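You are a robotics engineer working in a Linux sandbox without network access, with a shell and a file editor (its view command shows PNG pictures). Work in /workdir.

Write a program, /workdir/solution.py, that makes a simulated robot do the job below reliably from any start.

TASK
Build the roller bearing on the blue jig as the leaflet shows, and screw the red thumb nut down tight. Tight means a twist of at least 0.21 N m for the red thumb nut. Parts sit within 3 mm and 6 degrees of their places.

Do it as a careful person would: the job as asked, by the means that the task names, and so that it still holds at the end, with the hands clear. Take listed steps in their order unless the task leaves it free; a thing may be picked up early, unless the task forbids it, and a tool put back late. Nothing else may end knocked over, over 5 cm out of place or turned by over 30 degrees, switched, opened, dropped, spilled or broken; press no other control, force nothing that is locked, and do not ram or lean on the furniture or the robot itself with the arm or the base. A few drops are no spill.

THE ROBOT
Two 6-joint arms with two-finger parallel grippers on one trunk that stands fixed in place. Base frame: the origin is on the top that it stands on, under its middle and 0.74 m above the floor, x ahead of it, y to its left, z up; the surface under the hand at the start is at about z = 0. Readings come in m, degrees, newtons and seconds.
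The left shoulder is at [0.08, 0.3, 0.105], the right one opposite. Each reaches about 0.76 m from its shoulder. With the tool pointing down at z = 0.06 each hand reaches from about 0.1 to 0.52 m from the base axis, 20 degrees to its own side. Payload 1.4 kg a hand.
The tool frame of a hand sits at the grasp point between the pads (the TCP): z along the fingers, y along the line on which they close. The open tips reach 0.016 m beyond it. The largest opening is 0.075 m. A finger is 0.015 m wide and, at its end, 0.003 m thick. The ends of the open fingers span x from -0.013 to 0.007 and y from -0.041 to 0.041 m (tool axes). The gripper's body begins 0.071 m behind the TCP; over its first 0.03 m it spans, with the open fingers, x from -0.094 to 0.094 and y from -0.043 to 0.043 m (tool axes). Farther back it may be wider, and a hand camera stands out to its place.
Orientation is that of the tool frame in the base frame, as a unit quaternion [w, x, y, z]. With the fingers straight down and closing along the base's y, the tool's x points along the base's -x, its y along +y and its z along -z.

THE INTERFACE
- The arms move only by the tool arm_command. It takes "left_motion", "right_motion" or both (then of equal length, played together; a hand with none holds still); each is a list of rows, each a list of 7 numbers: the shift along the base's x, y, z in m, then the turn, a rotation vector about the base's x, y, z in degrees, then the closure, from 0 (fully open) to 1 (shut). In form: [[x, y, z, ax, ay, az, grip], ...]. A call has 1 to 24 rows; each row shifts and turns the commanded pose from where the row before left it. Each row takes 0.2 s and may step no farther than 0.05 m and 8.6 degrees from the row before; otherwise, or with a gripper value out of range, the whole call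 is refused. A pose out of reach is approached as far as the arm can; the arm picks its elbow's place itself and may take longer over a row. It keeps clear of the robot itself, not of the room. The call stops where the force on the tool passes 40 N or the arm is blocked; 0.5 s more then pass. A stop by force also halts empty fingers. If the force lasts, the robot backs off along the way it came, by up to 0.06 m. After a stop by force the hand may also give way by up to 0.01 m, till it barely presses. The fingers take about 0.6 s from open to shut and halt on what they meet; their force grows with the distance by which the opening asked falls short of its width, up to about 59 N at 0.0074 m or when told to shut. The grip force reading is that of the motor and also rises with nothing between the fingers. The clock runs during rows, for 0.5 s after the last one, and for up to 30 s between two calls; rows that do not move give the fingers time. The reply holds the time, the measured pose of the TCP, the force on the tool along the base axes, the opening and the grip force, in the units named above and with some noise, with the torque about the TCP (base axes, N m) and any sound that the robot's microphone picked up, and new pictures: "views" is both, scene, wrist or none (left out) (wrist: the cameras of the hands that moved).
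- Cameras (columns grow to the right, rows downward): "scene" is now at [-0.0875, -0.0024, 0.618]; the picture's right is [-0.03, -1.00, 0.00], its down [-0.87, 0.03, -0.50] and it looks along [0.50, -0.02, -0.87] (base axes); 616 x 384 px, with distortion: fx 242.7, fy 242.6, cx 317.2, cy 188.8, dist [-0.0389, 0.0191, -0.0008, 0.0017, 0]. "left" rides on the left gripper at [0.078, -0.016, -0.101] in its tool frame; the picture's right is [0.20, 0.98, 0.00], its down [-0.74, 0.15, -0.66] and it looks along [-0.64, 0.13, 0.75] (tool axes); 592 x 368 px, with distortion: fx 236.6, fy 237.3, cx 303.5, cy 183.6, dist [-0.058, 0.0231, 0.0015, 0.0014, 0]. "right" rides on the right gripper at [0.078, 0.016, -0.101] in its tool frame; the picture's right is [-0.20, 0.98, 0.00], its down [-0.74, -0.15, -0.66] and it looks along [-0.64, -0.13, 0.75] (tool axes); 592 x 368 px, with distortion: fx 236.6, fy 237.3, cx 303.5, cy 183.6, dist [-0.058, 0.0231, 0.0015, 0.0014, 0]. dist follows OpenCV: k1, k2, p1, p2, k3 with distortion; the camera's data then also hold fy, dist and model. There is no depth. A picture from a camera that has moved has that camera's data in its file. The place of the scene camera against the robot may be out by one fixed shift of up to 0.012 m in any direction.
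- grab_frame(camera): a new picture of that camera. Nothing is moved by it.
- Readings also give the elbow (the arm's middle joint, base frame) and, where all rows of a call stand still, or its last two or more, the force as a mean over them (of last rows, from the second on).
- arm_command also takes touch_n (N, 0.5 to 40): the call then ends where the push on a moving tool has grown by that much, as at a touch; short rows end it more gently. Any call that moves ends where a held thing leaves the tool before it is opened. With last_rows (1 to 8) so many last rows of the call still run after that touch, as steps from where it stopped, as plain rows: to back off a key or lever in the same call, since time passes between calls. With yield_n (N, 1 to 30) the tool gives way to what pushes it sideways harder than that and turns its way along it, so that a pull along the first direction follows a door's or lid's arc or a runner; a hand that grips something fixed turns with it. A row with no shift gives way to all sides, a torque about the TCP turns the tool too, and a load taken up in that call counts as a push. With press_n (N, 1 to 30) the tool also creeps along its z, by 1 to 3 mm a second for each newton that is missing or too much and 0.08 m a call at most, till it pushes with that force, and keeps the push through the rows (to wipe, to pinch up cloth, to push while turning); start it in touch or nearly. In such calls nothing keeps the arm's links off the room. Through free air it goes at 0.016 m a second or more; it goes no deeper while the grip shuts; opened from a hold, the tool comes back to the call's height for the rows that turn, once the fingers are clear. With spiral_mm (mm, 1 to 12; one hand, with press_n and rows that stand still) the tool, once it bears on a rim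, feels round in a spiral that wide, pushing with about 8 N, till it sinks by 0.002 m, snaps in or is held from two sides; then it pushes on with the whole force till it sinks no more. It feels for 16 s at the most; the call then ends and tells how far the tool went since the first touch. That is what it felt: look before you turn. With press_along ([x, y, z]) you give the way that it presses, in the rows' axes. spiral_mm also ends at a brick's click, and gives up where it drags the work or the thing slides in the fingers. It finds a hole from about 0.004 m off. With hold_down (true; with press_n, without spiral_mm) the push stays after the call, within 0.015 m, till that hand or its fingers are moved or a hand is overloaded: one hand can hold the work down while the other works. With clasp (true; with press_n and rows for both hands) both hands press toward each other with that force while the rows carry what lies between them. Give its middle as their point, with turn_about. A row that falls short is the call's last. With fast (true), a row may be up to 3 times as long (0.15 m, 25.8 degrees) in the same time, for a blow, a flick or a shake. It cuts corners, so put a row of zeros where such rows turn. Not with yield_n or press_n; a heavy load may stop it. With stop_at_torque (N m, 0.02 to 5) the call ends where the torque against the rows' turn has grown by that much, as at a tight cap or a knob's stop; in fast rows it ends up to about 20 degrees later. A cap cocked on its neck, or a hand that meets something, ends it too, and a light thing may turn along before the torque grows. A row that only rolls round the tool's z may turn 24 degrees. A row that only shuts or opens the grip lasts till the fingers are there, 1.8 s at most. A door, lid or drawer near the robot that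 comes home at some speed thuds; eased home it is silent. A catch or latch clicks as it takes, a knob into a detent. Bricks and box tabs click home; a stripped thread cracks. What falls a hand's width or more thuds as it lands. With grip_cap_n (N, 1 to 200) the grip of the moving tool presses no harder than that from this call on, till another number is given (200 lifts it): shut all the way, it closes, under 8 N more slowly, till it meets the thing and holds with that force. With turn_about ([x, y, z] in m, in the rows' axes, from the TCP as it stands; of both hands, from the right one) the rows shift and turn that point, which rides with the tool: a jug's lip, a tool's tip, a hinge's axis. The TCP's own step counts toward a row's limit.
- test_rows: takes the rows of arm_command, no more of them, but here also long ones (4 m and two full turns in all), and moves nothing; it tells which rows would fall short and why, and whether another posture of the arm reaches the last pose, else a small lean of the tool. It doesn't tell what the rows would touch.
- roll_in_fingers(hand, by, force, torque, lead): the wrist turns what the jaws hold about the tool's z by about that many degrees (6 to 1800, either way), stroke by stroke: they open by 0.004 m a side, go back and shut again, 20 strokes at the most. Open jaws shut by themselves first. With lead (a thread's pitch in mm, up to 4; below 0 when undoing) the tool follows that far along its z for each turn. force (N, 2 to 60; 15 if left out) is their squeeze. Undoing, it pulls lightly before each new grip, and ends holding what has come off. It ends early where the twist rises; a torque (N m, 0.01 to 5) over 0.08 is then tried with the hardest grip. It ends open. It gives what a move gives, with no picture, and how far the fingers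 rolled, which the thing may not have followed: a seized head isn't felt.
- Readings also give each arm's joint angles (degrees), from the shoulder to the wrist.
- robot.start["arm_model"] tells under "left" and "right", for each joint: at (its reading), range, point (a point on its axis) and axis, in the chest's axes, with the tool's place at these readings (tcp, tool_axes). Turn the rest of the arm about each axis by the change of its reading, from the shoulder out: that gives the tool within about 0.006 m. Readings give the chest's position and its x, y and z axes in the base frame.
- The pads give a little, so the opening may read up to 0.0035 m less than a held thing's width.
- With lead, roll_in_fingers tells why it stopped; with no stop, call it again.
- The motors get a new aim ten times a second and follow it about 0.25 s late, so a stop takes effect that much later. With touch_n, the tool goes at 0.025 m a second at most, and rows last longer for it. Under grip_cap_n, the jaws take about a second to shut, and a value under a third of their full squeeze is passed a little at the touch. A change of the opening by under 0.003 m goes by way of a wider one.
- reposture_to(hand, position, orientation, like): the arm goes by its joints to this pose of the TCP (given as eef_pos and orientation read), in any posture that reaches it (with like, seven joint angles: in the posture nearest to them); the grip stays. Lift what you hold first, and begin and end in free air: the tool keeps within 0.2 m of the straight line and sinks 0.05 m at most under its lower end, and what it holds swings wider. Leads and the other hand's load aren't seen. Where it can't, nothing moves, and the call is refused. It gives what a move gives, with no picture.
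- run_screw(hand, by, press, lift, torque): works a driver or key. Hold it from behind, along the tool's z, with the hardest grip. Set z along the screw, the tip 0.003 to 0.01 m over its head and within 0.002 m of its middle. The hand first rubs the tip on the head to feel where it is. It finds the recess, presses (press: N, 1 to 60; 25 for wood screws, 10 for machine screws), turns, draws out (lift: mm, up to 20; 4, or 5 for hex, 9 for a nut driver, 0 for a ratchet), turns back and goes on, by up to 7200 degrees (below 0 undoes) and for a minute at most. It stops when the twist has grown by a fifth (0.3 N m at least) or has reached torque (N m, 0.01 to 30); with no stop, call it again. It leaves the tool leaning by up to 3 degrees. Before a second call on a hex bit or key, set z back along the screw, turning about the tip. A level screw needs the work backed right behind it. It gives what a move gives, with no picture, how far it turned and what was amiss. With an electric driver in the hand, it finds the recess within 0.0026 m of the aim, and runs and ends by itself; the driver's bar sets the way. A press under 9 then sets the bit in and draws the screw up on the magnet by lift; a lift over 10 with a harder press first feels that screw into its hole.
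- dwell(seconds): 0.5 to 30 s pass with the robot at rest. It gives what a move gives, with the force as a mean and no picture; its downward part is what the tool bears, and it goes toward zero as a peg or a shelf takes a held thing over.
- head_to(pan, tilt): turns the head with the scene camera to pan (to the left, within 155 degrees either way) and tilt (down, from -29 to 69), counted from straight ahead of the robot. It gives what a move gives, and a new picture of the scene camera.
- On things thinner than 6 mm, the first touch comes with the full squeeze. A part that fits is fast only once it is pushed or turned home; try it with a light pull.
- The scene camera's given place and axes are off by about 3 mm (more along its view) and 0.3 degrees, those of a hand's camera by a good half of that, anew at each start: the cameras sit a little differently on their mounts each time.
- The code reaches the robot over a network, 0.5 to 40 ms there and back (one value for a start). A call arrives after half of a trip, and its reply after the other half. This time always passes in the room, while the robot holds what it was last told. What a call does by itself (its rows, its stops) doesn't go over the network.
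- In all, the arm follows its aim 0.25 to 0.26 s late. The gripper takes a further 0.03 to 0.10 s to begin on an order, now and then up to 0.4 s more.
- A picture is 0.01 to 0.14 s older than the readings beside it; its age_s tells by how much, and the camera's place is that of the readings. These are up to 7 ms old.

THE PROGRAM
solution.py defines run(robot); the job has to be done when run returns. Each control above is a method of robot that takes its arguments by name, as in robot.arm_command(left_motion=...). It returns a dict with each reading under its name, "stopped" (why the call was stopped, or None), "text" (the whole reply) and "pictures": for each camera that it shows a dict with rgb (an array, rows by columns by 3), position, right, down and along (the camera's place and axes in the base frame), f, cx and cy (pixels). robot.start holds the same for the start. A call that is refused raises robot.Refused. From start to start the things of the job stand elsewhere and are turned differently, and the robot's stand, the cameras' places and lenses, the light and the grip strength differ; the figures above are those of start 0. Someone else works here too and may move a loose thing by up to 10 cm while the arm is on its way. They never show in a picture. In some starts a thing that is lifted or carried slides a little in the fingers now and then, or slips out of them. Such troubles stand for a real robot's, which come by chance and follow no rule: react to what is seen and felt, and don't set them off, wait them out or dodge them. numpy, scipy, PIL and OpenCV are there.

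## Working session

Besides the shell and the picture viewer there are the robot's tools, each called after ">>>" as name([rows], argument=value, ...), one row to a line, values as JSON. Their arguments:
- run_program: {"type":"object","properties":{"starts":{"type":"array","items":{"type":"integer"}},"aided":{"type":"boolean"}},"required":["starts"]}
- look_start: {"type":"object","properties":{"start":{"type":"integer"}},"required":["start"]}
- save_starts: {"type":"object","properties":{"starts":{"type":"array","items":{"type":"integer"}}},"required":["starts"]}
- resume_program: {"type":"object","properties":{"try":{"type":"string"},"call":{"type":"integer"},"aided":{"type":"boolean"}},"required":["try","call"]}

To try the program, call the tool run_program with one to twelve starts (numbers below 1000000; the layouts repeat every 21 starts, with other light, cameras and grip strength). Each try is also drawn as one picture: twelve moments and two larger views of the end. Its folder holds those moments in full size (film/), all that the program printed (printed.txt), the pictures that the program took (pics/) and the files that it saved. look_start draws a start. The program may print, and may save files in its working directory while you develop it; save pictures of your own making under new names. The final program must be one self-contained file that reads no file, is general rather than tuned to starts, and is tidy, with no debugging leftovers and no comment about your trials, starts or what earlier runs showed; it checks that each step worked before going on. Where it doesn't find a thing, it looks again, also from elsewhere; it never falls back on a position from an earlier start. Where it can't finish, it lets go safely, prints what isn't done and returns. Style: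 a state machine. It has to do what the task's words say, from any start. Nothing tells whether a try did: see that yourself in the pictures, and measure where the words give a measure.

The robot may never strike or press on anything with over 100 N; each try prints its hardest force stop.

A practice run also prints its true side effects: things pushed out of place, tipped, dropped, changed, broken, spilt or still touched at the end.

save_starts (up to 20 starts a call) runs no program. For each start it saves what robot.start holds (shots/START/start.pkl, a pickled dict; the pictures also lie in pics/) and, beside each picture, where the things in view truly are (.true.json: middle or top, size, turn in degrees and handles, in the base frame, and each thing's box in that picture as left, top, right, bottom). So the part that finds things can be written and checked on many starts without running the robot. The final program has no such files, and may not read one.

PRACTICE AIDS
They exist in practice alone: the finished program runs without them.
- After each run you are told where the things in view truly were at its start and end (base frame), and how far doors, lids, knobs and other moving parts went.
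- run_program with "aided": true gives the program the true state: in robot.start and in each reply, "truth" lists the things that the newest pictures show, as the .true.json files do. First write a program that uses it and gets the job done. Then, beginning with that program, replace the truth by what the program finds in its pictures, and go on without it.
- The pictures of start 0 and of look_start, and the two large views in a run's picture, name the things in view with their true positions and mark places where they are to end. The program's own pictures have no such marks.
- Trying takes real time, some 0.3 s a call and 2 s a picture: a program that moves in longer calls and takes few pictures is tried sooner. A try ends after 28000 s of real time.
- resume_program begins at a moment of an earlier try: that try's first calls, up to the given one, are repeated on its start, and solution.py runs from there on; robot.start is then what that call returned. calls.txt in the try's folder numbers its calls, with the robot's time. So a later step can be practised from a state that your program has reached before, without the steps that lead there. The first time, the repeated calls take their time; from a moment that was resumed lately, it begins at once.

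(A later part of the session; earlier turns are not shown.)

```bash
cd /workdir && cat src/n_job.py
```

```text
# --------------------------------------------------------------------------
# The job
# --------------------------------------------------------------------------

HOVER, HOOK_PRESS = 7 * MM, 15 * MM
OVER_ROLLERS = ROLLER.seat + ROLLER.height + 4.5 * MM
PAD_SHIFTS = np.array([-5, -3.5, -2, 2, 3.5, 5]) * MM
FLEX = 0.15   # of how far a hand stays short of its aim, the share that the motors do not show
MOST_ASKEW = 4.5 * DEG
SURVEY_PANS = (0, 45, -45)
NOWHERE = Pose((10.0, 0.0, 0.0))
SNUG, TIGHT = 0.25, 0.45   # N m as read, the wrist's friction included
NUT_GRIP_LEVEL, NUT_TURN_LEVEL = NUT.seat + 3 * MM, NUT.seat - 1 * MM
FREE_TURNS = 4   # the nut needs more than that to get from the stud's tip to the disc
MOST_SETBACKS, MOST_MOVES, MOST_SEARCHES, MOST_TRIES, MOST_TURNS = 10, 30, 2, 5, 12


class Aim:
    """Where to aim a held part, given that it may be off from where it seems, most of all along the line of sight."""

    def __init__(self, sight):
        draws = np.random.default_rng(0).standard_t(3, (2000, 4))
        self.errors = (0.45 * draws[:, :3] + 1.1 * draws[:, 3:] * sight) * MM
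        self.weights, self.shift, self.tries = np.ones(len(draws)), np.zeros(3), 0

    def chances(self, shifts):
        """For each shift and each error, whether the part goes in."""
        return ramp(np.linalg.norm((shifts[:, None] + self.errors)[..., :2], axis=2), 1.4 * MM, 0.8 * MM)

    def landed(self, offset, rim):
        """Aim anew, as the part landed at offset from its entry; rim gives the height of what lies around that."""
        places = offset + self.errors
        self.weights *= 1 - 0.95 * self.chances(offset[None])[0]
        if rim:
            self.weights /= 1 + ((places[:, 2] - rim(places)) / (0.7 * MM)) ** 2
        shifts = grid_shifts(4 * MM, 0.3 * MM)
        self.shift, self.tries = shifts[np.argmax(self.chances(shifts) @ self.weights)], self.tries + 1


class Step:
    """What has been tried for the part that comes next."""

    def __init__(self):
        self.setbacks = self.moves = self.searches = 0
        self.failed, self.outlooks, self.views = [], [], []
        self.turned, self.twists, self.stroke, self.grip = 0.0, [0.0], None, None

    def shuns(self, part):
        return sum(flat_distance(part.pose.p, place) < 0.01 for place in self.failed) > 1


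class Job:
    """The state machine: each state is a method that returns the next one."""

    def __init__(self, robot):
        self.robot = robot
        self.hands = [Hand(robot, name) for name in SIDE]
        self.hand = self.bench = self.planner = self.move = self.stand = self.aim = None
        self.calibrated, self.step = [], Step()

    def run(self, state):
        while state:
            try:
                state = state()
            except (Setback, self.robot.Refused) as setback:
                print("Setback:", setback)
                self.step.setbacks += 1
                if state in (self.approach, self.grasp):
                    self.planner.mishaps.append(self.move)
                state = self.recover if self.step.setbacks <= MOST_SETBACKS else self.give_up

    # ---- looking and travelling ------------------------------------------

    def scene(self, reply):
        view = View(reply["pictures"]["scene"])
        colour = view.bench_colour()
        view.balance(BENCH_GREEN if colour is None else colour)
        hide_stand(view)
        for hand in self.hands:
            hide_arm(view, hand.name, hand.arm.q, hand.arm.opening)
        return view

    def look(self):
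        """The working hand's last picture, with its camera's pose checked against the jig."""
        hand = self.hand
        if hand.part and not hand.grips(hand.part.kind):
            raise Setback(f"the {hand.part.kind.name} slipped out")
        view, state = hand.view(), hand.arm.state
        covers = [(hand.eye.tool(*state) @ hand.held, hand.part.kind.tube)] if hand.part else []
        self.bench.sight(hand.eye, state, view, covers)
        hand.bias = view.pose @ hand.eye.camera(state).inv()
        return view

    def way(self, hand, start, goal, opening=None, margin=0.012):
        """Legs from one posture to another, above the parts."""
        points = np.vstack([hand.points(), hand.points(opening)])
        way = find_way(self.planner.space(hand), hand.eye, start, goal, points, margin)
        if way is None:
            raise Setback(f"no free way for the {hand.name} arm")
        return [(q, BRISK) for q in way]

    def travel(self, hand, goal, opening=None, settle=2, margin=0.012):
        """Go to a posture, and take a picture there unless the arm is not to settle."""
        hand.bias = Pose()
        hand.arm.follow(self.way(hand, hand.arm.links, goal, opening, margin), opening, settle, look=settle > 0)

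    def park(self, hand):
        if np.abs(hand.arm.q - park_posture(hand.name)).max() > 5 * DEG:
            self.travel(hand, park_posture(hand.name), FULL_OPENING, settle=0)
        hand.arm.forget_aim()

    def use(self, hand):
        """Make hand the working one; at its first use its arm is calibrated."""
        self.park(self.planner.other(hand))
        self.hand = hand
        if hand not in self.calibrated:
            shots = []
            for q in self.planner.sighting_postures(hand, 6):
                self.travel(hand, q, FULL_OPENING, settle=3, margin=0.025)
                hand.check_mount()
                shots.append((hand.arm.state, hand.view()))
            if not self.bench.calibrate(hand.eye, shots):
                raise Setback(f"the {hand.name} camera did not find the jig")
            self.calibrated.append(hand)
        return hand

    # ---- handling ----------------------------------------------------------

    def far_ring(self):
        """(hand, part, poses of the tool) for drawing the next part nearer; None if it cannot be drawn."""
        for part in self.bench.loose:
            if part.kind is self.bench.next_kind and not self.step.shuns(part):
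                for hand in sorted(self.hands, key=lambda hand: flat_distance(arm_base(hand.name), part.pose.p)):
                    tools = self.planner.drawing(hand, part)
                    if tools:
                        return hand, part, tools
        return None

    def descent(self):
        """The tool's pose at the part to be taken, and legs down to it, slow beside the part.

        Where the robot would meet its own body, the pads take the part off their middle.
        """
        move, hand, kind = self.move, self.hand, self.move.part.kind
        along, beside = unit(np.cross(move.grip.R[:, 1], UP)), kind.height - kind.pinch[2] + 8 * MM
        planned = (move.grip.to_world(PAD) - kind.pinch) @ along
        for shift in [0.0] + sorted(PAD_SHIFTS - planned, key=abs):
            tool = move.pick.pose @ move.grip.shifted(along * shift)
            legs = hand.shaft(tool, [CARRY_LEVEL, beside])
            legs += legs[-1:] + hand.shaft(tool, [beside, 0.0], 2 * SLOW)
            if hand.arm.reaches(hand.arm.course(legs)[0]):
                return tool, legs
        raise Setback(f"the {kind.name} is too near the robot's body for this grip")

    def lift_to(self, stand):
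        """Legs that lift the held part from where it is and take it above a stand."""
        hand = self.hand
        over_jig = flat_distance(hand.part_pose.p, self.bench.jig.p) < OUTER.radius + hand.part.kind.radius
        legs = hand.lift((OVER_STUD if over_jig else CARRY_LEVEL) - hand.foot_level)
        hand.bias = Pose()
        return legs + self.way(hand, legs[-1][0], stand.above)

    def let_go(self, level, opening, look=False):
        """Open the fingers and lift their tips to a level."""
        hand = self.hand
        hand.hold(None, None)
        hand.arm.follow(hand.lift(level - hand.tip_level), min(opening, FULL_OPENING), 1 + look, look, open_first=True)

    def put_down_here(self):
        hand = self.hand
        if hand.part:
            hand.arm.follow(hand.shaft(hand.tool, [0.0, -hand.foot_level], SLOW), settle=2)

    def entry(self):
        """The pose at which the held part enters its place."""
        return Pose(self.bench.entry(self.hand.part.kind) + self.aim.shift, self.stand.pose.R)

    def hover(self, legs, level):
        """After legs, come from a level to just above the entry, from where the shoulder alone gets there."""
        hand, entry = self.hand, self.entry()
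        tool = entry @ hand.held.inv()
        down = hand.shaft(tool, [level - entry.p[2], HOVER + 6 * MM, 0.0])
        posture = down.pop()[0]
        posture[1] += HOVER / joint_twists(hand.name, posture, entry.p)[2, 1]
        hand.arm.learn(*hand.arm.follow(legs + down + [(posture, GENTLE)], settle=3, look=True))

    def watch(self):
        """Measure the part in the fingers and those on the jig in the last picture."""
        hand, kind = self.hand, self.hand.part.kind
        view = self.look()
        if not hand.measure_held(view) and self.step.setbacks < 4:
            raise Setback(f"the {kind.name} has shifted in the fingers")
        if kind is not OUTER:
            self.bench.watch_built(view, [(hand.part_pose, kind.tube)])

    def around_nut(self, yaws, level):
        """Legs that turn the hand about the stud."""
        tools = [Pose(self.bench.jig.p + UP * level, rot_z(yaw)) @ self.step.grip for yaw in yaws]
        return [(q, BRISK) for q in map(self.hand.posture, tools) if q is not None]

    def nut_yaws(self):
        """The yaws of the stroke that lie behind the hand and those that lie ahead of it."""
        stroke = self.step.stroke
        now = (self.hand.tool @ self.step.grip.inv()).yaw
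        at = int(np.argmin(np.abs(wrap(np.array(stroke) - now))))
        return stroke[at::-1], stroke[at + 1:]

    def built_in(self, pose):
        self.bench.built.append(Part(self.bench.next_kind, pose))
        self.step = Step()
        return self.choose

    # ---- states ----------------------------------------------------------

    def begin(self):
        """Find the jig, the tray and the leaflet."""
        view = self.scene(self.robot.start)
        jig = find_jig(view)
        for pan in SURVEY_PANS:
            if jig is None:
                view = self.scene(self.robot.head_to(pan=pan / 2, tilt=52))
                jig = find_jig(view)
        if jig is None:
            print("Not done: nothing is built, as the blue jig was not found.")
            return None
        self.bench = Bench(find_borders([view]), jig, find_tray(view), find_leaflet(view, jig) or NOWHERE,
                           [hand.eye for hand in self.hands])
        self.planner = Planner(self.bench, self.hands)
        for hand in self.hands:
            hand.check_mount()
        return self.survey

    def survey(self):
        """Find the loose parts with the head camera, the arms out of its way."""
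        bench = self.bench
        for hand in self.hands:
            self.park(hand)
        views = [self.scene(self.robot.head_to(pan=pan, tilt=62)) for pan in SURVEY_PANS]
        if not self.calibrated:
            bench.leaflet = find_leaflet(views[0], bench.jig) or bench.leaflet
            bench.sight(bench.head, views[0].told, views[0], rough=True)
            self.use(self.planner.builder)
            bench.leaflet = upright(bench.leaflet.shifted(bench.head.x[:3]))
        for view in views:
            bench.sight(bench.head, view.told, view)
        bench.loose, bench.borders = [], find_borders(views)
        for view in views:
            bench.add(find_parts(view, bench.wanted(), (0.42, 0.0), (0.52, 0.8), bench.ground))
        return self.choose

    def search(self):
        """Look for the next part: with the head camera, then from close by, outward from where a part went missing."""
        step = self.step
        if not step.outlooks:
            step.searches += 1
            step.failed, step.views, step.outlooks = [], [], self.planner.outlooks(self.bench.last_loss)
            return self.survey if step.searches <= MOST_SEARCHES else self.give_up
        hand, posture, place = step.outlooks.pop(0)
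        self.travel(self.use(hand), posture, FULL_OPENING, margin=0.02)
        step.views.append((place, self.look()))
        self.bench.refresh(step.views[-1][1], place, 0.16)
        views = [view for middle, view in step.views if flat_distance(middle, place) < 0.24][-4:]
        if len(views) > 2 and self.bench.next_kind is not ROLLER:
            self.bench.hunt(views, place)
        return self.choose

    def choose(self):
        step = self.step
        if self.bench.next_kind is None:
            return self.finish
        self.move = self.planner.next_move(self.hand, [part for part in self.bench.loose if not step.shuns(part)])
        if self.move is None and not self.far_ring():
            return self.search
        step.moves += 1
        return self.give_up if step.moves > MOST_MOVES else self.approach if self.move else self.draw_near

    def draw_near(self):
        """Hook the shut fingertips into a ring that is too far to be taken, and draw it nearer."""
        hand, part, tools = self.far_ring()
        self.travel(self.use(hand), hand.raised(tools[0], CARRY_LEVEL), 0.0)
        tools = part in self.bench.refresh(self.look(), part.pose.p) and self.planner.drawing(hand, part)
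        self.step.failed.append(part.pose.p)
        self.bench.forget(part)
        if tools:
            legs = hand.shaft(tools[0], [0.03, -HOOK_PRESS], 2 * SLOW)
            legs += [leg for tool in tools for leg in hand.shaft(tool, [0.0, -HOOK_PRESS], 2 * SLOW)]
            hand.arm.follow(legs)
            self.let_go(OVER_STUD, 0.0, look=True)
            self.bench.refresh(self.look(), part.pose.p, 0.25)
        return self.choose

    def approach(self):
        """Go above the part, and see whether it is still there."""
        move, hand = self.move, self.use(self.move.hand)
        part, kind, expected = move.part, move.part.kind, move.part.pose.p
        if self.step.setbacks:
            hand.arm.forget_aim()
        self.travel(hand, move.pick.above, kind.widths[0])
        view = self.look()
        if part not in self.bench.refresh(view, expected):
            self.step.failed.append(expected)
            self.bench.forget(part)
            return self.choose
        self.bench.check_way_up(view, part)
        move.pick = part.kind is kind and self.planner.taking(hand, part, move.grip, move.pick.pose)
        return self.grasp if move.pick and flat_distance(expected, part.pose.p) < 0.015 else self.choose

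    def grasp(self):
        move, hand = self.move, self.hand
        part, kind = move.part, move.part.kind
        tool, legs = self.descent()
        self.step.failed.append(part.pose.p)
        hand.arm.learn(*hand.arm.follow(legs, settle=2))
        if (hand.tool.p - tool.p)[2] < 9 * MM:
            hand.trim(hand.tool.to_world(PAD), tool.to_world(PAD), np.array([0.9, 1.3, 1.3]) * MM)
        if (hand.tool.p - tool.p)[2] > 4.5 * MM:
            raise Setback(f"the fingers did not get down beside the {kind.name}")
        hand.arm.set_opening(0.0, look=True)
        if not hand.grips(kind):
            raise Setback(f"the fingers missed the {kind.name}")
        self.step.failed.pop()
        self.step.searches, self.step.outlooks, part.tumbled = 0, [], False
        self.bench.forget(part)
        view, across = self.look(), hand.tool.R[:, 1]
        hand.hold(part, hand.tool.inv() @ move.pick.pose.shifted(across * ((hand.tool.p - tool.p) @ across)))
        hand.measure_held(view, standing=True)
        return self.carry if move.direct else self.set_down

    def set_down(self):
        """Leave the held part on a free place of the bench."""
        hand, part = self.hand, self.hand.part
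        stand = self.planner.leaving(hand, part, hand.held.inv()) or self.planner.leaving(hand, part, self.move.grip)
        if stand is None:
            raise Setback(f"no place to leave the {part.kind.name}")
        hand.arm.follow(self.lift_to(stand), settle=2, look=True)
        self.bench.refresh(self.look(), stand.pose.p)
        if self.planner.free_room(part, stand.pose.p) < 8 * MM:
            raise Setback(f"the place for the {part.kind.name} is taken")
        tool = stand.pose @ hand.held.inv()
        hand.arm.follow(hand.shaft(tool, [CARRY_LEVEL, 6 * MM]) + hand.shaft(tool, [6 * MM, -2 * MM], SLOW), settle=2)
        part.leave(hand.part_pose)
        self.let_go(CARRY_LEVEL + hand.tip_level, hand.arm.opening + 2 * LET_GO)
        self.bench.loose.append(part)
        return self.choose

    def carry(self):
        hand, kind = self.hand, self.hand.part.kind
        self.stand = self.planner.entering(hand, kind, hand.held.inv()) or self.planner.entering(hand, kind, self.move.grip)
        if self.stand is None:
            raise Setback(f"the {kind.name} cannot be built in as it is held")
        self.aim = Aim(self.stand.pose.R @ unit(hand.held.to_local(hand.eye.mount.p) - UP * kind.height / 2))
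        legs = self.lift_to(self.stand)
        if kind is ROLLER:
            self.hover(legs + legs[-1:], OVER_STUD)
        else:
            hand.arm.follow(legs, settle=2, look=True)
            self.watch()
            self.hover([], hand.part_pose.p[2])
        return self.line_up

    def line_up(self):
        """Bring the part, as the camera shows it, level and straight above its entry."""
        hand = self.hand
        for _ in range(3):
            self.watch()
            pose, goal = hand.part_pose, self.entry().p
            if pose.R[2, 2] < np.cos(3 * DEG) or pose.p[2] < goal[2] + 2 * MM:
                self.hover([], pose.p[2])
            elif hand.trim(pose.p, goal, np.array([np.inf, 0.35, 0.3]) * MM) > 2.5 * MM:
                hand.arm.send([hand.arm.aim], look=True)
            else:
                break
        return self.insert

    def insert(self):
        """Lower the part gently; if it lands on a rim, lift it and line it up again."""
        hand, kind = self.hand, self.hand.part.kind
        entry = self.entry()
        tool = Pose(entry.p, hand.part_pose.R) @ hand.held.inv()
        depth = kind.entry - kind.release + (2 * MM if kind.release == kind.seat else 0)
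        if kind is ROLLER:
            depth = np.clip(hand.tip_level - (hand.part_pose.p - entry.p)[2] - OVER_ROLLERS, 7.5 * MM, depth)
        start = hand.arm.links + hand.swung(hand.part_pose.p, entry.p - UP * 2 * MM) * [0, 1, 0, 0, 0, 0]
        first = min(depth, (12 + 2 * self.aim.tries) * MM)
        hand.arm.follow([(start, SLOW)] + hand.shaft(tool, [-2 * MM, -first], SLOW), settle=2)
        offset = hand.part_pose.p - self.bench.entry(kind)
        if offset[2] > min(5 * MM - first, -3.2 * MM):
            self.aim.landed(offset + UP * FLEX * (offset[2] + first), self.bench.pocket_rim if kind is ROLLER else None)
            if self.aim.tries == MOST_TRIES:
                raise Setback(f"the {kind.name} did not go in")
            self.hover([], hand.part_pose.p[2])
            return self.line_up
        if depth > first:
            hand.arm.follow(hand.shaft(tool, [-first, -depth], 2 * SLOW), settle=2)
        if kind is not NUT:
            return self.release
        self.step.stroke, self.step.grip, self.step.twists = self.planner.stroke(hand, self.move.grip), hand.held.inv(), [0.0]
        hand.hold(None, None)
        return self.screw

    def screw(self):
        """Turn the nut clockwise for one stroke, in shorter steps once it begins to bind."""
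        arm, yaws, twists = self.hand.arm, self.nut_yaws()[1], self.step.twists
        while yaws and min(twists[-2:]) < TIGHT:
            count = 1 if twists[-1] > SNUG else 3 if self.step.turned > FREE_TURNS * 2 * np.pi else 16
            legs, yaws = self.around_nut(yaws[:count], NUT_TURN_LEVEL), yaws[count:]
            if legs:
                arm.follow(legs)
                twists.append(arm.reply[arm.name + "_ft_torque"][2])
                self.step.turned += len(legs) * STROKE_STEP
        if twists[-1] > SNUG:
            arm.send([arm.q + arm.lead(arm.q, 0)])
        if min(twists[-2:]) >= TIGHT:
            return self.release
        return self.regrip if self.step.turned < MOST_TURNS * 2 * np.pi else self.give_up

    def regrip(self):
        """Turn the open fingers back, and take the nut again."""
        hand, step = self.hand, self.step
        step.grip = self.move.grip
        hand.arm.follow(self.around_nut(self.nut_yaws()[0], NUT_GRIP_LEVEL), NUT.widths[0], settle=2, open_first=True)
        hand.arm.set_opening(0.0)
        if not hand.grips(NUT):
            step.stroke = None
            raise Setback("the thumb nut is not on the stud")
        return self.screw

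    def release(self):
        """Let go; beside a roller the fingers open only above its neighbours, which they would tip."""
        hand = self.hand
        if self.bench.next_kind is ROLLER and hand.tip_level < OVER_ROLLERS - 3 * MM:
            hand.arm.follow(hand.lift(OVER_ROLLERS - 1 * MM - hand.tip_level), settle=2)
        self.let_go(OVER_STUD, hand.arm.opening + LET_GO * (3 if self.step.stroke else 1), look=True)
        return self.inspect

    def inspect(self):
        """See whether the part that left the fingers over the jig sits in its place; if it is turned askew, it is taken anew."""
        view = self.look()
        self.bench.watch_built(view, [])
        pose = self.bench.seated(view, self.bench.next_kind)
        if pose and abs(pose.yaw) < MOST_ASKEW:
            return self.built_in(pose)
        if pose:
            self.bench.loose.append(Part(self.bench.next_kind, self.bench.jig @ pose, tumbled=True))
            return self.choose
        self.bench.refresh(view, self.bench.jig.p, 0.2)
        return self.press

    def press(self):
        """Push the part home with the shut fingertips; where they stop tells whether it is there."""
        hand, kind = self.hand, self.bench.next_kind
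        seat = self.bench.seat(kind)
        top, proud = kind.seat + kind.height, np.inf
        for turn in (15, 195, 105, 285) if kind.face[0] else (0, 0):
            point = seat + heading(turn * DEG) * (kind.radius - 2.5 * MM) * (kind.face[0] > 0) + UP * kind.height
            stand, grip = self.planner.touching(hand, self.bench.jig.to_world(point))
            self.travel(hand, stand.above, 0.0)
            self.look()
            tool = stand.pose @ grip
            hand.arm.follow(hand.shaft(tool, [hand.tip_level - top, 0.015]) + hand.shaft(tool, [0.015, -0.014], SLOW), settle=2)
            before, proud = proud, hand.tip_level - top
            hand.arm.follow(hand.lift(max(OVER_STUD, top + 0.015) - hand.tip_level))
            if proud < -2.5 * MM:
                self.step.stroke = None
                return self.choose
            if max(proud, before if kind.face[0] else 0.0) < 2.5 * MM:
                return self.built_in(Pose(seat))
        raise Setback(f"the {kind.name} stands proud of its place")

    def recover(self):
        """Get clear of the work; a part that is still held is put down, to be taken anew."""
        hand = self.hand
        if hand is None:
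            return self.survey
        if hand.part and hand.grips(hand.part.kind):
            return self.set_down
        if self.step.stroke and hand.tip_level < STUD[3]:
            return self.regrip
        lost, over_jig = hand.part, flat_distance(hand.tool.to_world(PAD), self.bench.jig.p) < OUTER.radius + 0.02
        self.bench.last_loss = hand.tool.p if lost else self.bench.last_loss
        opening = self.move.part.kind.widths[0] if self.move and not over_jig else hand.arm.opening + LET_GO
        self.let_go(OVER_STUD, opening, look=True)
        if lost and over_jig:
            return self.inspect
        self.bench.refresh(self.look(), hand.tool.p, 0.2)
        return self.choose

    def finish(self):
        for hand in self.hands:
            self.park(hand)
        print("The bearing is built and the thumb nut is tight.")

    def give_up(self):
        """Put down what is held, get the hands clear, and tell what is left to do."""
        hand = self.hand
        ways_out = [self.set_down] if hand and hand.part and hand.grips(hand.part.kind) else []
        ways_out += [self.put_down_here, lambda: self.let_go(OVER_STUD, hand.arm.opening + 2 * LET_GO)] if hand else []
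        for action in ways_out + [lambda each=each: self.park(each) for each in self.hands]:
            try:
                action()
            except (Setback, self.robot.Refused) as setback:
                print("Setback:", setback)
        print("Not done:", ", ".join(kind.name for kind in STEPS[len(self.bench.built):]))


def run(robot):
    job = Job(robot)
    job.run(job.begin)
```

```bash
cd /workdir && cat src/j_parts.py src/j_tumble.py src/l_bench.py
```

```text
# --------------------------------------------------------------------------
# The loose parts
# --------------------------------------------------------------------------


@dataclass(eq=False)
class Kind:
    """A kind of part.  Lengths are given in mm."""

    name: str
    shape: object   # its outline, see fit_outline
    cue: object     # its colour against the bench
    mass: float
    size: tuple     # radius and height
    face: tuple     # bore, radius and height of the flat ring by which it is spotted
    beside: tuple   # radii between which the bench shows around that ring
    pinch: tuple    # where the fingertips hold it: ahead of its axis, beside it, above its foot
    widths: tuple   # the opening on the way to it, the least and the most when it is held
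    levels: tuple   # its foot above the jig's plate: where it enters, is let go, and is seated
    profile: tuple = ()   # see turned_shape
    turn: float = 0.0   # after what turn it looks the same; 0 if it is round
    close: object = None   # its outline on the jig, if that differs
    held: object = None    # its outline in the fingers, if that differs again
    tumbled: object = None   # its outline from any side, if that is more than its profile
    righted: object = None   # the kind that it is once it stands on its foot

    def __post_init__(self):
        for name in ("size", "face", "beside", "pinch", "widths", "levels", "profile"):
            setattr(self, name, np.array(getattr(self, name)) * MM)
        self.close = self.close or self.shape
        self.held = self.held or self.close
        self.tumbled = self.tumbled or partial(turned_shape, self.profile)
        self.righted = self.righted or self
        self.radius, self.height = self.size
        self.core = self.radius if self.face[0] else 7.5 * MM
        self.tube = (max(self.face[0] - 1 * MM, 0.0), self.radius, 0.0, self.height)
        self.entry, self.release, self.seat = self.levels + PLATE_TOP


class Overturned(Kind):
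    """A kind of part on its side or on its head; from a lean of tipping it still falls on its foot.

    pinch here ends with how far the middles of the pads go past the end from which they come.
    """

    def __init__(self, kind, pinch, widths, tipping):
        vars(self).update(vars(kind), name="overturned " + kind.name, held=kind.tumbled,
                          pinch=np.array(pinch) * MM, widths=np.array(widths) * MM, tipping=tipping * DEG)


INNER = Kind("inner ring", inner_ring_shape, STEEL, 0.29, (32.5, 31), (23, 28.5, 31), (35, 42), (0, 0, 11.5), (75, 53, 60),
             (44.5, 0, 0), (22.6, 32.3, 5, 28.8, 31), held=partial(ring_silhouette, (27.9, 32.3, 31, 22.5, 0.3, 0.3)))
CAGE = Kind("cage", cage_shape, BRASS, 0.15, (41.5, 27), (32, 43, 12), (54, 62), (27.4, 0, 9), (75, 57, 67),
            (5, 0, 0), (33.2, 41.5, 5), POCKET_STEP, tumbled=tumbled_cage_shape)
ROLLER = Kind("roller", roller_shape, STEEL, 0.035, (7.5, 25), (0, 6, 25), (11, 17), (0, 0, 15.5), (32, 10, 16),
              (28, 17.5, 5), held=held_roller_shape)
OUTER = Kind("outer ring", outer_ring_shape, STEEL, 0.47, (50, 36), (45, 49.5, 36), (53, 59), (-4, 47.2, 20), (26, 1.5, 8),
             (30, 12, 0), (44.4, 49.7, 36), held=partial(ring_silhouette, (50, 50, 36, 44.3, 0.9, 1.1)))
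ANGLE = Kind("angle ring", angle_ring_shape, STEEL, 0.14, (32.5, 14), (23, 30, 12), (36, 43), (0, 0, 6.8), (75, 50, 66),
             (44.5, 31, 31), (22.6, 32.3, 5, 28, 14), held=partial(ring_silhouette, (27.7, 32.5, 14, 22.5, 0.25, 0.75)))
DISC = Kind("clamp disc", disc_shape, BLACK, 0.17, (27, 10), (6, 23, 8), (32, 38), (0, 0, 2.2), (72, 48, 55),
            (69, 45, 45), (4.6, 26.8, 10), close=close_disc_shape, held=held_disc_shape)
NUT = Kind("thumb nut", nut_shape, RED, 0.03, (15, 16), (5, 14, 12), (24, 30), (0, 0, 3.5), (50, 26, 34),
           (69, 60, 55), (4.1, 11, 4.5, 14.9, 16), close=close_nut_shape)
FALLEN = Kind("fallen roller", fallen_roller_shape, BRIGHT, 0.035, (14, 15), (0, 7, 13), (17, 23), (0, 0, 2), (36, 10, 27),
              (0, 0, 0), turn=np.pi, righted=ROLLER)
KINDS = (OUTER, CAGE, INNER, ANGLE, DISC, NUT, ROLLER)
ROLLERS = (ROLLER, FALLEN)
SAME_BOTH_WAYS = ROLLERS + (OUTER, DISC)
OVERTURNED = {kind.righted: kind for kind in (
    Overturned(INNER, (0, 0, 10), (75, 53, 67), 55), Overturned(CAGE, (0, 37.3, 6), (28, 4, 14), 62),
    Overturned(OUTER, (0, 47.2, 9), (28, 1.5, 12), 55), Overturned(ANGLE, (0, 0, 3), (75, 50, 67), 70),
    Overturned(DISC, (0, 0, 3), (72, 48, 55), 65), Overturned(NUT, (0, 0, 5), (50, 26, 34), 60))}


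class Part:
    """A part as it was last seen; pose is that of the middle of its foot."""

    def __init__(self, kind, pose, merit=1.0, tumbled=False):
        self.kind, self.pose, self.merit, self.tumbled, self.brought = kind, pose, merit, tumbled, False

    def become(self, other):
        self.kind, self.pose, self.merit, self.tumbled = other.kind, other.pose, max(other.merit, self.merit), other.tumbled

    def leave(self, pose):
        """Take note that the part was let go on the bench in this pose."""
        on_side = abs(pose.R[2, 0]) < 0.5 if self.kind is FALLEN else pose.tilt > 80 * DEG
        self.tumbled, self.brought = on_side and self.kind is not FALLEN, True
        self.pose = pose if self.tumbled else upright(pose @ Pose(UP * self.kind.height / 2))
        self.kind = self.kind if on_side else self.kind.righted

    def obstacle(self, pose):
        kind = self.kind
        if kind is FALLEN:
            return capsule(*pose.to_world(block((-6 * MM, 6 * MM), [0], [ROLLER.radius])), 9 * MM)
        return drum(pose, kind.radius, kind.height) if self.tumbled else column(pose.p, kind.radius, pose.p[2] + kind.height)


def turns_of(kind):
    """Turns about its axis, from one of which a fit finds how a part is turned."""
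    return np.arange(-2, 3) * kind.turn / 5 if kind.turn else [0.0]


def lying(kind, R):
    """The pose of a part that is turned by R and lies with its middle above the origin."""
    middle = kind.radius * np.hypot(*R[:2, 2]) + kind.height / 2 * abs(R[2, 2])
    return Pose(UP * middle - R[:, 2] * kind.height / 2, R)


def spot(view, kind, middle, half, level):
    """The places on a level, best first, where the colours in a view suggest a kind of part."""
    plan = Plan(view, level + kind.face[2], middle, half)
    shade = plan.rgb @ kind.cue
    inside, beside = plan.ring(*kind.face[:2]), plan.ring(*kind.beside)
    shares = [plan.total(1, kernel) for kernel in (inside, beside)]
    score = (plan.mean(shade, inside, 0.01) - plan.mean(shade, beside, 0.01)) * (np.minimum(*shares) > 0.4)
    if not level:
        score *= ramp(plan.mean(plan.bench(), beside, 0.01), 0.15, 0.45)
    return [place + UP * level for place, _ in plan.peaks(score, 0.04, max(kind.radius / 2, 0.012), 40)]


def fit_part(view, kind, place, search=4 * MM):
    """The best fit of a part that stands near place."""
    pose = Pose(place)
    if kind.turn:
        shifts = grid_shifts(search + 2 * MM, 1.5 * MM)
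        pose = max((Pose(place, rot_z(turn)) for turn in np.arange(0, kind.turn, 5 * DEG)),
                   key=lambda p: match_scores(view, kind.shape(p.to_local(view.pose.p)).moved(p), shifts).max())
    depth = 1.5 * MM if kind.radius > 0.02 else 0.1 * MM
    spread = np.array([8 * MM, 8 * MM, depth, 0.005, 0.005, 0.1 if kind.turn else 1e-4])
    return fit_outline(view, kind.shape, pose, spread, search, reaches=(2.5, 2, 2), slack=1.1 * MM)


def identify(view, kind, place, search=4 * MM, expected=False):
    """The part of a kind that a view shows near place, or None."""
    fit = fit_part(view, kind, place, search)
    if fit.support > (0.6 if expected else 0.85 if kind in ROLLERS else 0.72) and fit.count >= (24 if kind is FALLEN else 14):
        return Part(kind, upright(fit.pose, place[2]), fit.support * min(1, fit.count / 24) * (0.9 if place[2] else 1))
    return None


def recognise(view, part):
    """A known part as a view shows it, or None; a roller may turn out to lie, or to stand."""
    found = [identify(view, part.kind, part.pose.p, 10 * MM, expected=True)]
    if part.kind in ROLLERS and not (found[0] and found[0].merit > 0.95):
        found.append(identify(view, FALLEN if part.kind is ROLLER else ROLLER, part.pose.p, 12 * MM))
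    return best_seen(found)


def best_seen(parts):
    return max(filter(None, parts), key=lambda part: part.merit, default=None)


def find_parts(view, kinds, middle, half, ground, level=0.0):
    """The parts of these kinds that a view shows on a level around middle.

    ground(place) gives the level on which a part can stand there, or None.
    """
    found = []
    for kind in kinds:
        places = [place for place in spot(view, kind, middle, half, level) if ground(place) == level]
        if kind in ROLLERS:
            places = [place for place in places if all(flat_distance(place, big.pose.p) > big.kind.radius + 0.012
                                                       for big in found if big.kind not in ROLLERS)]
        found += filter(None, (identify(view, kind, place) for place in places[:{ROLLER: 20, FALLEN: 8}.get(kind, 3)]))
    return distinct(found)


def distinct(parts):
    """Of parts that would stand in the same place, the one that was seen best."""
    kept = []
    for part in sorted(parts, key=lambda p: (p.kind in ROLLERS, -p.merit)):
        if all(flat_distance(part.pose.p, other.pose.p) > part.kind.core + other.kind.core - 1.5 * MM
               for other in kept if not (part.tumbled or other.tumbled)):
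            kept.append(part)
    return kept


# --------------------------------------------------------------------------
# Finding a part that has tumbled and may lie any way, on anything
# --------------------------------------------------------------------------

CELL, HUNTING_GROUND = 3 * MM, 0.14
EDGE_WAYS = sphere_points(80)[:40]


def edge_votes(view, cue, cells):
    """How well a view bears out an edge along each of EDGE_WAYS through each of the cells."""
    pixels = view.project(cells.reshape(-1, cells.shape[2], 3)).astype(np.float32)
    slope = np.dstack(np.gradient(cv2.GaussianBlur(view.rgb @ cue, (0, 0), 0.7)))
    strength = ramp(np.linalg.norm(slope, axis=2), 0.003, 0.02) * (cv2.dilate(view.hidden, None) == 0)
    along, rays = unit(slope) * [1, -1], (np.mgrid[:view.width, :view.height].T - view.middle) / view.focal
    votes = [strength * ((unit(way[:2] - way[2] * rays) * along).sum(2) ** 8 - 0.27) for way in EDGE_WAYS @ view.pose.R]
    return np.array([cv2.remap(cv2.GaussianBlur(vote.astype(np.float32), (0, 0), 0.8), pixels, None, cv2.INTER_LINEAR)
                     for vote in votes]).reshape(-1, *cells.shape[:3])


def credible(views, kind, pose, things):
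    """Whether a part in this pose rests on something and shows two views a face; seen edgewise, it fits any straight edge."""
    rims = pose.to_world(part_points(kind))
    facing = [abs(unit(pose.to_local(view.pose.p))[2]) > 0.3 and view.shows(view.project(rims)).mean() > 0.6 for view in views]
    return sum(facing) > 1 and min(rims[:, 2].min(), least_gap(things, rims).min()) < 5 * MM


def likely_poses(views, kind, middle, things):
    """The poses near middle, best first, in which a part would show the edges that views show outside the things."""
    pad = int(np.hypot(kind.radius, kind.height / 2) / CELL) + 2
    size = np.array([2 * HUNTING_GROUND, 2 * HUNTING_GROUND, kind.seat + 0.02]) // CELL
    cells = np.moveaxis(np.indices((size + 2 * pad).astype(int)), 0, -1) * CELL + (middle - HUNTING_GROUND - pad * CELL) * [1, 1, 0]
    votes, gaps = sum(edge_votes(view, kind.cue, cells) for view in views) / len(views), least_gap(things, cells)
    votes[:, gaps < 1.5 * MM], votes[:, gaps < -3 * MM] = 0.0, -0.5
    found = []
    for axis in sphere_points(300)[:150 if kind in SAME_BOTH_WAYS else 300]:
        pose = lying(kind, rot_z(np.arctan2(axis[1], axis[0])) @ rot_y(np.arccos(axis[2])))
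        edges = joined([turned_shape(kind.profile, pose.to_local(view.pose.p - middle)) for view in views]).moved(pose)
        edges = edges[np.linspace(0, len(edges) - 1, 90).astype(int)]
        corners, ways = np.round(edges.points / CELL) + [pad, pad, 0], np.abs(edges.along @ EDGE_WAYS.T).argmax(1)
        scores = sum(votes[way, i:x, j:y, k:z] for way, (i, j, k, x, y, z) in zip(ways, np.c_[corners, corners + size].astype(int)))
        found.append((scores.max(), pose.shifted(cells[pad:, pad:][np.unravel_index(scores.argmax(), scores.shape)])))
    return [pose for _, pose in sorted(found, key=lambda entry: -entry[0]) if credible(views, kind, pose, things)]


def fit_tumbled(views, kind, pose, covers, doubt, search=0.0):
    """The part of a kind that the views show in about that pose, or None."""
    covers = [cover for cover in covers if flat_distance(cover[0].p, pose.p) < cover[1][1] + kind.radius + 0.04]
    spread = np.kron(np.eye(2), pose.R) * doubt * [1, 1, 1, 40, 40, 20 if kind.turn else 0.02]
    fit = fit_outline(views[0], kind.tumbled, pose, spread, search, pose.to_world(UP * kind.height / 2), covers,
                      (4, 3, 3, 2, 2), 0.8 * MM, views[1:])
    merit = fit.support * min(1, fit.count * MM / (1.5 * kind.radius * len(views)))
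    if merit > (0.45 if kind is CAGE else 0.55):
        return Part(kind if fit.pose.tilt < 35 * DEG else OVERTURNED[kind], fit.pose, merit, tumbled=True)
    return None


# --------------------------------------------------------------------------
# What is known of the bench
# --------------------------------------------------------------------------

ROUGH_SIGHT = np.array([0.02] * 3 + [0.06] * 3)
FINE_SIGHT = np.array([3 * MM] * 3 + [1 * DEG] * 3)
NEARBY = 0.12
BEARING = (0.0, 46 * MM, PLATE_TOP, 46 * MM)
POCKET_ORDER = (0, 6, 3, 9, 1, 7, 4, 10, 2, 8, 5, 11)
STEPS = (INNER, CAGE) + (ROLLER,) * POCKETS + (OUTER, ANGLE, DISC, NUT)


class Bench:
    """Its borders, the jig, the tray, the leaflet, the loose parts and those that are built in.

    The poses of the built parts are given in the jig's frame.
    """

    def __init__(self, borders, jig, tray, leaflet, eyes):
        self.marks = [Mark(jig, jig_shape)] + ([Mark(tray, tray_shape)] if tray else [])
        self.borders, self.leaflet, self.head = borders, leaflet, HeadEye()
        self.calibration = Calibration(eyes + [self.head] + self.marks)
        self.loose, self.built, self.last_loss = [], [], jig.p

    @property
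    def jig(self):
        return self.marks[0].pose

    @property
    def next_kind(self):
        return STEPS[len(self.built)] if len(self.built) < len(STEPS) else None

    def seat(self, kind):
        """Where the next part of a kind belongs, in the jig's frame."""
        place = self.built[:2][-1].pose.p if kind in (CAGE, OUTER) else np.zeros(3)
        if kind is ROLLER:
            place = self.built[1].pose.to_world(heading(POCKET_ORDER[len(self.built) - 2] * POCKET_STEP) * (PITCH_RADIUS + 0.2 * MM))
        return np.array([place[0], place[1], kind.seat])

    def entry(self, kind):
        """Where the next part of a kind enters its place, in the base frame."""
        return self.jig.to_world(self.seat(kind) * [1, 1, 0] + UP * kind.entry)

    def pocket_rim(self, offsets):
        """How high above its entry a roller lands at these offsets from it: on the inner ring or on the prongs."""
        outward = offsets @ unit((self.entry(ROLLER) - self.jig.p) * [1, 1, 0])
        return PLATE_TOP - ROLLER.entry + np.where(outward < -1.1 * MM, INNER.height, CAGE_TOP)

    def standing(self):
        """Every part with its pose in the base frame."""
        return [(part, part.pose) for part in self.loose] + [(part, self.jig @ part.pose) for part in self.built]

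    def covers(self, without=None):
        return [(pose, part.kind.tube) for part, pose in self.standing() if part is not without]

    def inside(self, places):
        """How far the places lie within the bench's borders."""
        return -(places[..., :2] @ self.borders[:, :2].T + self.borders[:, 2]).max(-1)

    def ground(self, place):
        """The level on which a loose part would stand at a place; None where none can."""
        ahead, aside, _ = self.leaflet.to_local(place)
        on_robot = any((np.abs(place - arm_base(hand))[:2] < [0.045, 0.107]).all() for hand in SIDE)
        if (on_robot or np.linalg.norm(place) < TRUNK_FOOT or flat_distance(place, self.jig.p) < CAGE.radius + 4 * MM
                or (ahead > 0 and abs(aside) < LEAFLET_HALF * (1 + 4 * ahead))):
            return None
        inside = max((half - np.abs(mark.pose.to_local(place)[:2])).min() for mark, half in zip(self.marks, (PLATE_HALF, TRAY_HALF)))
        return PLATE_TOP if inside > 0 else 0.0 if inside < -4 * MM else None

    def solids(self, without):
        return ([leaflet_wedge(self.leaflet, 0.01)] + [column(self.jig.p, tube[1], tube[3]) for tube in (POST, STUD)]
                + [slab(mark.pose, half, PLATE_TOP) for mark, half in zip(self.marks, (PLATE_HALF, TRAY_HALF))]
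                + [part.obstacle(pose) for part, pose in self.standing() if part not in without])

    def space(self, fine=False, taken=None):
        """The obstacles: a level above the parts or, if fine, the parts but for the one to be taken, or else the work on the jig."""
        tumbled = [part for part in self.loose if part.tumbled]
        if fine:
            return Space(-1 * MM if taken in tumbled else -0.01, self.solids([taken] if taken else self.built + tumbled))
        jig, things = self.jig.p, [leaflet_wedge(self.leaflet, 0.01)] + [part.obstacle(part.pose) for part in tumbled]
        return Space(CLUTTER_TOP, things + [column(jig, OUTER.radius, OUTER.seat + OUTER.height),
                                            column(jig, INNER.radius, DISC.seat + DISC.height), column(jig, NUT.radius, STUD[3])])

    def calibrate(self, eye, shots):
        """Find an arm's errors from (state, view) of the marks, and tell whether that worked.

        The zeros of the wrist may be far out, so they are searched for first.
        """
        def match(zeros):
            eye.first_zeros, total = np.r_[0, 0, 0, zeros, 0], 0.0
            for (state, view), edges in zip(shots, outlines):
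                view.pose = eye.camera(state)
                total += match_scores(view, edges, np.zeros((1, 3)), 8)[0]
            return total

        outlines = [joined([mark.shape(mark.pose.to_local(view.pose.p)).moved(mark.pose) for mark in self.marks]) for _, view in shots]
        match(max(product(np.arange(-12, 12.1, 1.5) * DEG, np.arange(-10, 10.1, 2) * DEG), key=match))
        for _ in range(2):
            missed = []
            for state, view in shots:
                view.pose = eye.camera(state)
                missed += [] if self.sight(eye, state, view, rough=True) else [(state, view)]
                self.calibration.refine()
            shots = missed
        return sum(sighting[0] is eye for sighting in self.calibration.sightings) >= 4

    def sight(self, eye, state, view, covers=(), rough=False):
        """Check a camera against the jig and the tray, set the view's pose right, and tell whether either was seen."""
        covers, seen = self.covers() + list(covers), None
        for mark in self.marks[::-1]:
            near = [cover for cover in covers if flat_distance(cover[0].p, mark.pose.p) < 0.2]
            fit = (fit_outline(view, mark.shape, mark.pose, ROUGH_SIGHT, 0.025, covers=near, reaches=(8, 5, 3, 2, 1.5, 1.5)) if rough
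                   else fit_outline(view, mark.shape, mark.pose, FINE_SIGHT, covers=near, reaches=(4, 2, 1.5, 1.5)))
            if fit.support > 0.8 and fit.count > (50 if rough else 30):
                seen = self.calibration.add(eye, state, mark, view, fit)
        view.pose = seen or eye.camera(state)
        return seen is not None

    def in_plain_sight(self, view, part):
        rim = circle_edge(part.kind.radius, part.kind.height, STEEL, 12).points + part.pose.p
        return view.shows(view.project(rim), 4).all() and not any(
            behind(pose.to_local(rim), pose.to_local(view.pose.p), tube).any() for pose, tube in self.covers(part))

    def refresh(self, view, middle, half=NEARBY):
        """Bring the loose parts around middle up to date with a view; returns the known ones in it."""
        seen = []
        for part in [part for part in self.loose if flat_distance(part.pose.p, middle) < half]:
            again = self.tumbled([view], part.kind, part.pose, 2 * MM, 5 * MM) if part.tumbled else recognise(view, part)
            if again:
                part.become(again)
                seen.append(part)
            elif self.in_plain_sight(view, part):
                self.forget(part)
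                self.last_loss = part.pose.p
            elif part.kind in ROLLERS:
                part.merit = 0.0

        def ground(place):
            taken = any(flat_distance(place, part.pose.p) < part.kind.core + 6 * MM for part in self.loose if part.merit)
            hidden = behind((place + UP * 0.02 - self.jig.p)[None], view.pose.p - self.jig.p, BEARING)[0]
            return None if taken or hidden else self.ground(place)

        kinds = self.wanted() + [FALLEN] * (ROLLER in self.wanted())
        self.add(find_parts(view, kinds, middle, (half, half), ground))
        self.add(find_parts(view, [kind for kind in kinds if kind.radius < 0.02], middle, (half, half), ground, PLATE_TOP))
        return seen

    def tumbled(self, views, kind, pose, doubt, search=0.0):
        covers = [(place, part.kind.tube) for part, place in self.standing() if part.kind.righted is not kind.righted]
        return fit_tumbled(views, kind.righted, pose, covers + [(self.jig, POST), (self.jig, STUD)], doubt, search)

    def hunt(self, views, middle):
        """Look in several views for the next part, which may have tumbled to somewhere near middle."""
        kind = self.next_kind
        known = next((part for part in self.loose if part.kind.righted is kind), None)
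        found = best_seen(self.tumbled(views, kind, pose @ Pose(R=rot_z(turn)), 5 * MM)
                          for pose in likely_poses(views, kind, middle, self.solids([known]))[:10] for turn in turns_of(kind))
        if found:
            self.forget(known)
            self.loose.append(found)

    def check_way_up(self, view, part):
        """See whether a part that seems to stand on its foot lies on its head."""
        if part.kind not in SAME_BOTH_WAYS and not part.tumbled:
            up, down = (self.tumbled([view], part.kind, part.pose @ lying(part.kind, rot_x(turn)), 1 * MM) for turn in (0, np.pi))
            if down and down.merit > (up.merit if up else 0.5) + 0.15:
                part.become(down)

    def forget(self, part):
        self.loose = [other for other in self.loose if other is not part]

    def watch_built(self, view, covers):
        """Follow the small shifts on the jig of what the next part has to fit: the inner ring, then the cage."""
        if 0 < len(self.built) <= 2 + POCKETS:
            part = self.built[:2][-1]
            shape = partial(filled_cage_shape, POCKET_ORDER[:len(self.built) - 2]) if part.kind is CAGE else part.kind.shape
            covers = covers + [(self.jig, POST), (self.jig, STUD)] + [(self.jig @ self.built[0].pose, INNER.tube)] * (part.kind is CAGE)
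            spread = np.array([1 * MM, 1 * MM, 0.1 * MM, 1e-3, 1e-3, 2 * DEG if part.kind.turn else 1e-4])
            fit = fit_outline(view, shape, self.jig @ part.pose, spread, covers=covers, reaches=(4, 2.5, 1.5, 1.5))
            if fit.support > 0.5 and fit.count > 25:
                part.pose = upright(self.jig.inv() @ fit.pose, part.pose.p[2])

    def seated(self, view, kind):
        """The pose on the jig of the next part, if a view shows it in its place, however it is turned there."""
        seat = self.jig @ Pose(self.seat(kind))
        spread = np.array([1 * MM, 1 * MM, 0.2 * MM, 1e-3, 1e-3, 3 * DEG if kind.turn else 1e-4])
        covers = [(self.jig, tube) for tube in (POST, STUD) if tube[3] > kind.seat + kind.height]
        fit = max((fit_outline(view, kind.close, seat @ Pose(R=rot_z(turn)), spread, covers=covers, reaches=(4, 2.5, 1.5, 1.5),
                               slack=0.7 * MM) for turn in turns_of(kind)), key=lambda fit: fit.support)
        if fit.support > 0.7 and fit.count >= 12 and flat_distance(fit.pose.p, seat.p) < 1.8 * MM:
            return upright(self.jig.inv() @ fit.pose, kind.seat)
        return None

    def wanted(self):
        return [kind for kind in KINDS if kind in STEPS[len(self.built):]]

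    def add(self, parts):
        """Take in newly seen parts; there is but one of each kind, except for the rollers."""
        for part in parts:
            rivals = [other for other in self.loose if other.kind.righted is part.kind and part.kind not in ROLLERS]
            if all(part.merit > min(other.merit, 0.9) for other in rivals):
                self.loose = [other for other in self.loose if other not in rivals] + [part]
        self.loose = distinct(self.loose)
```

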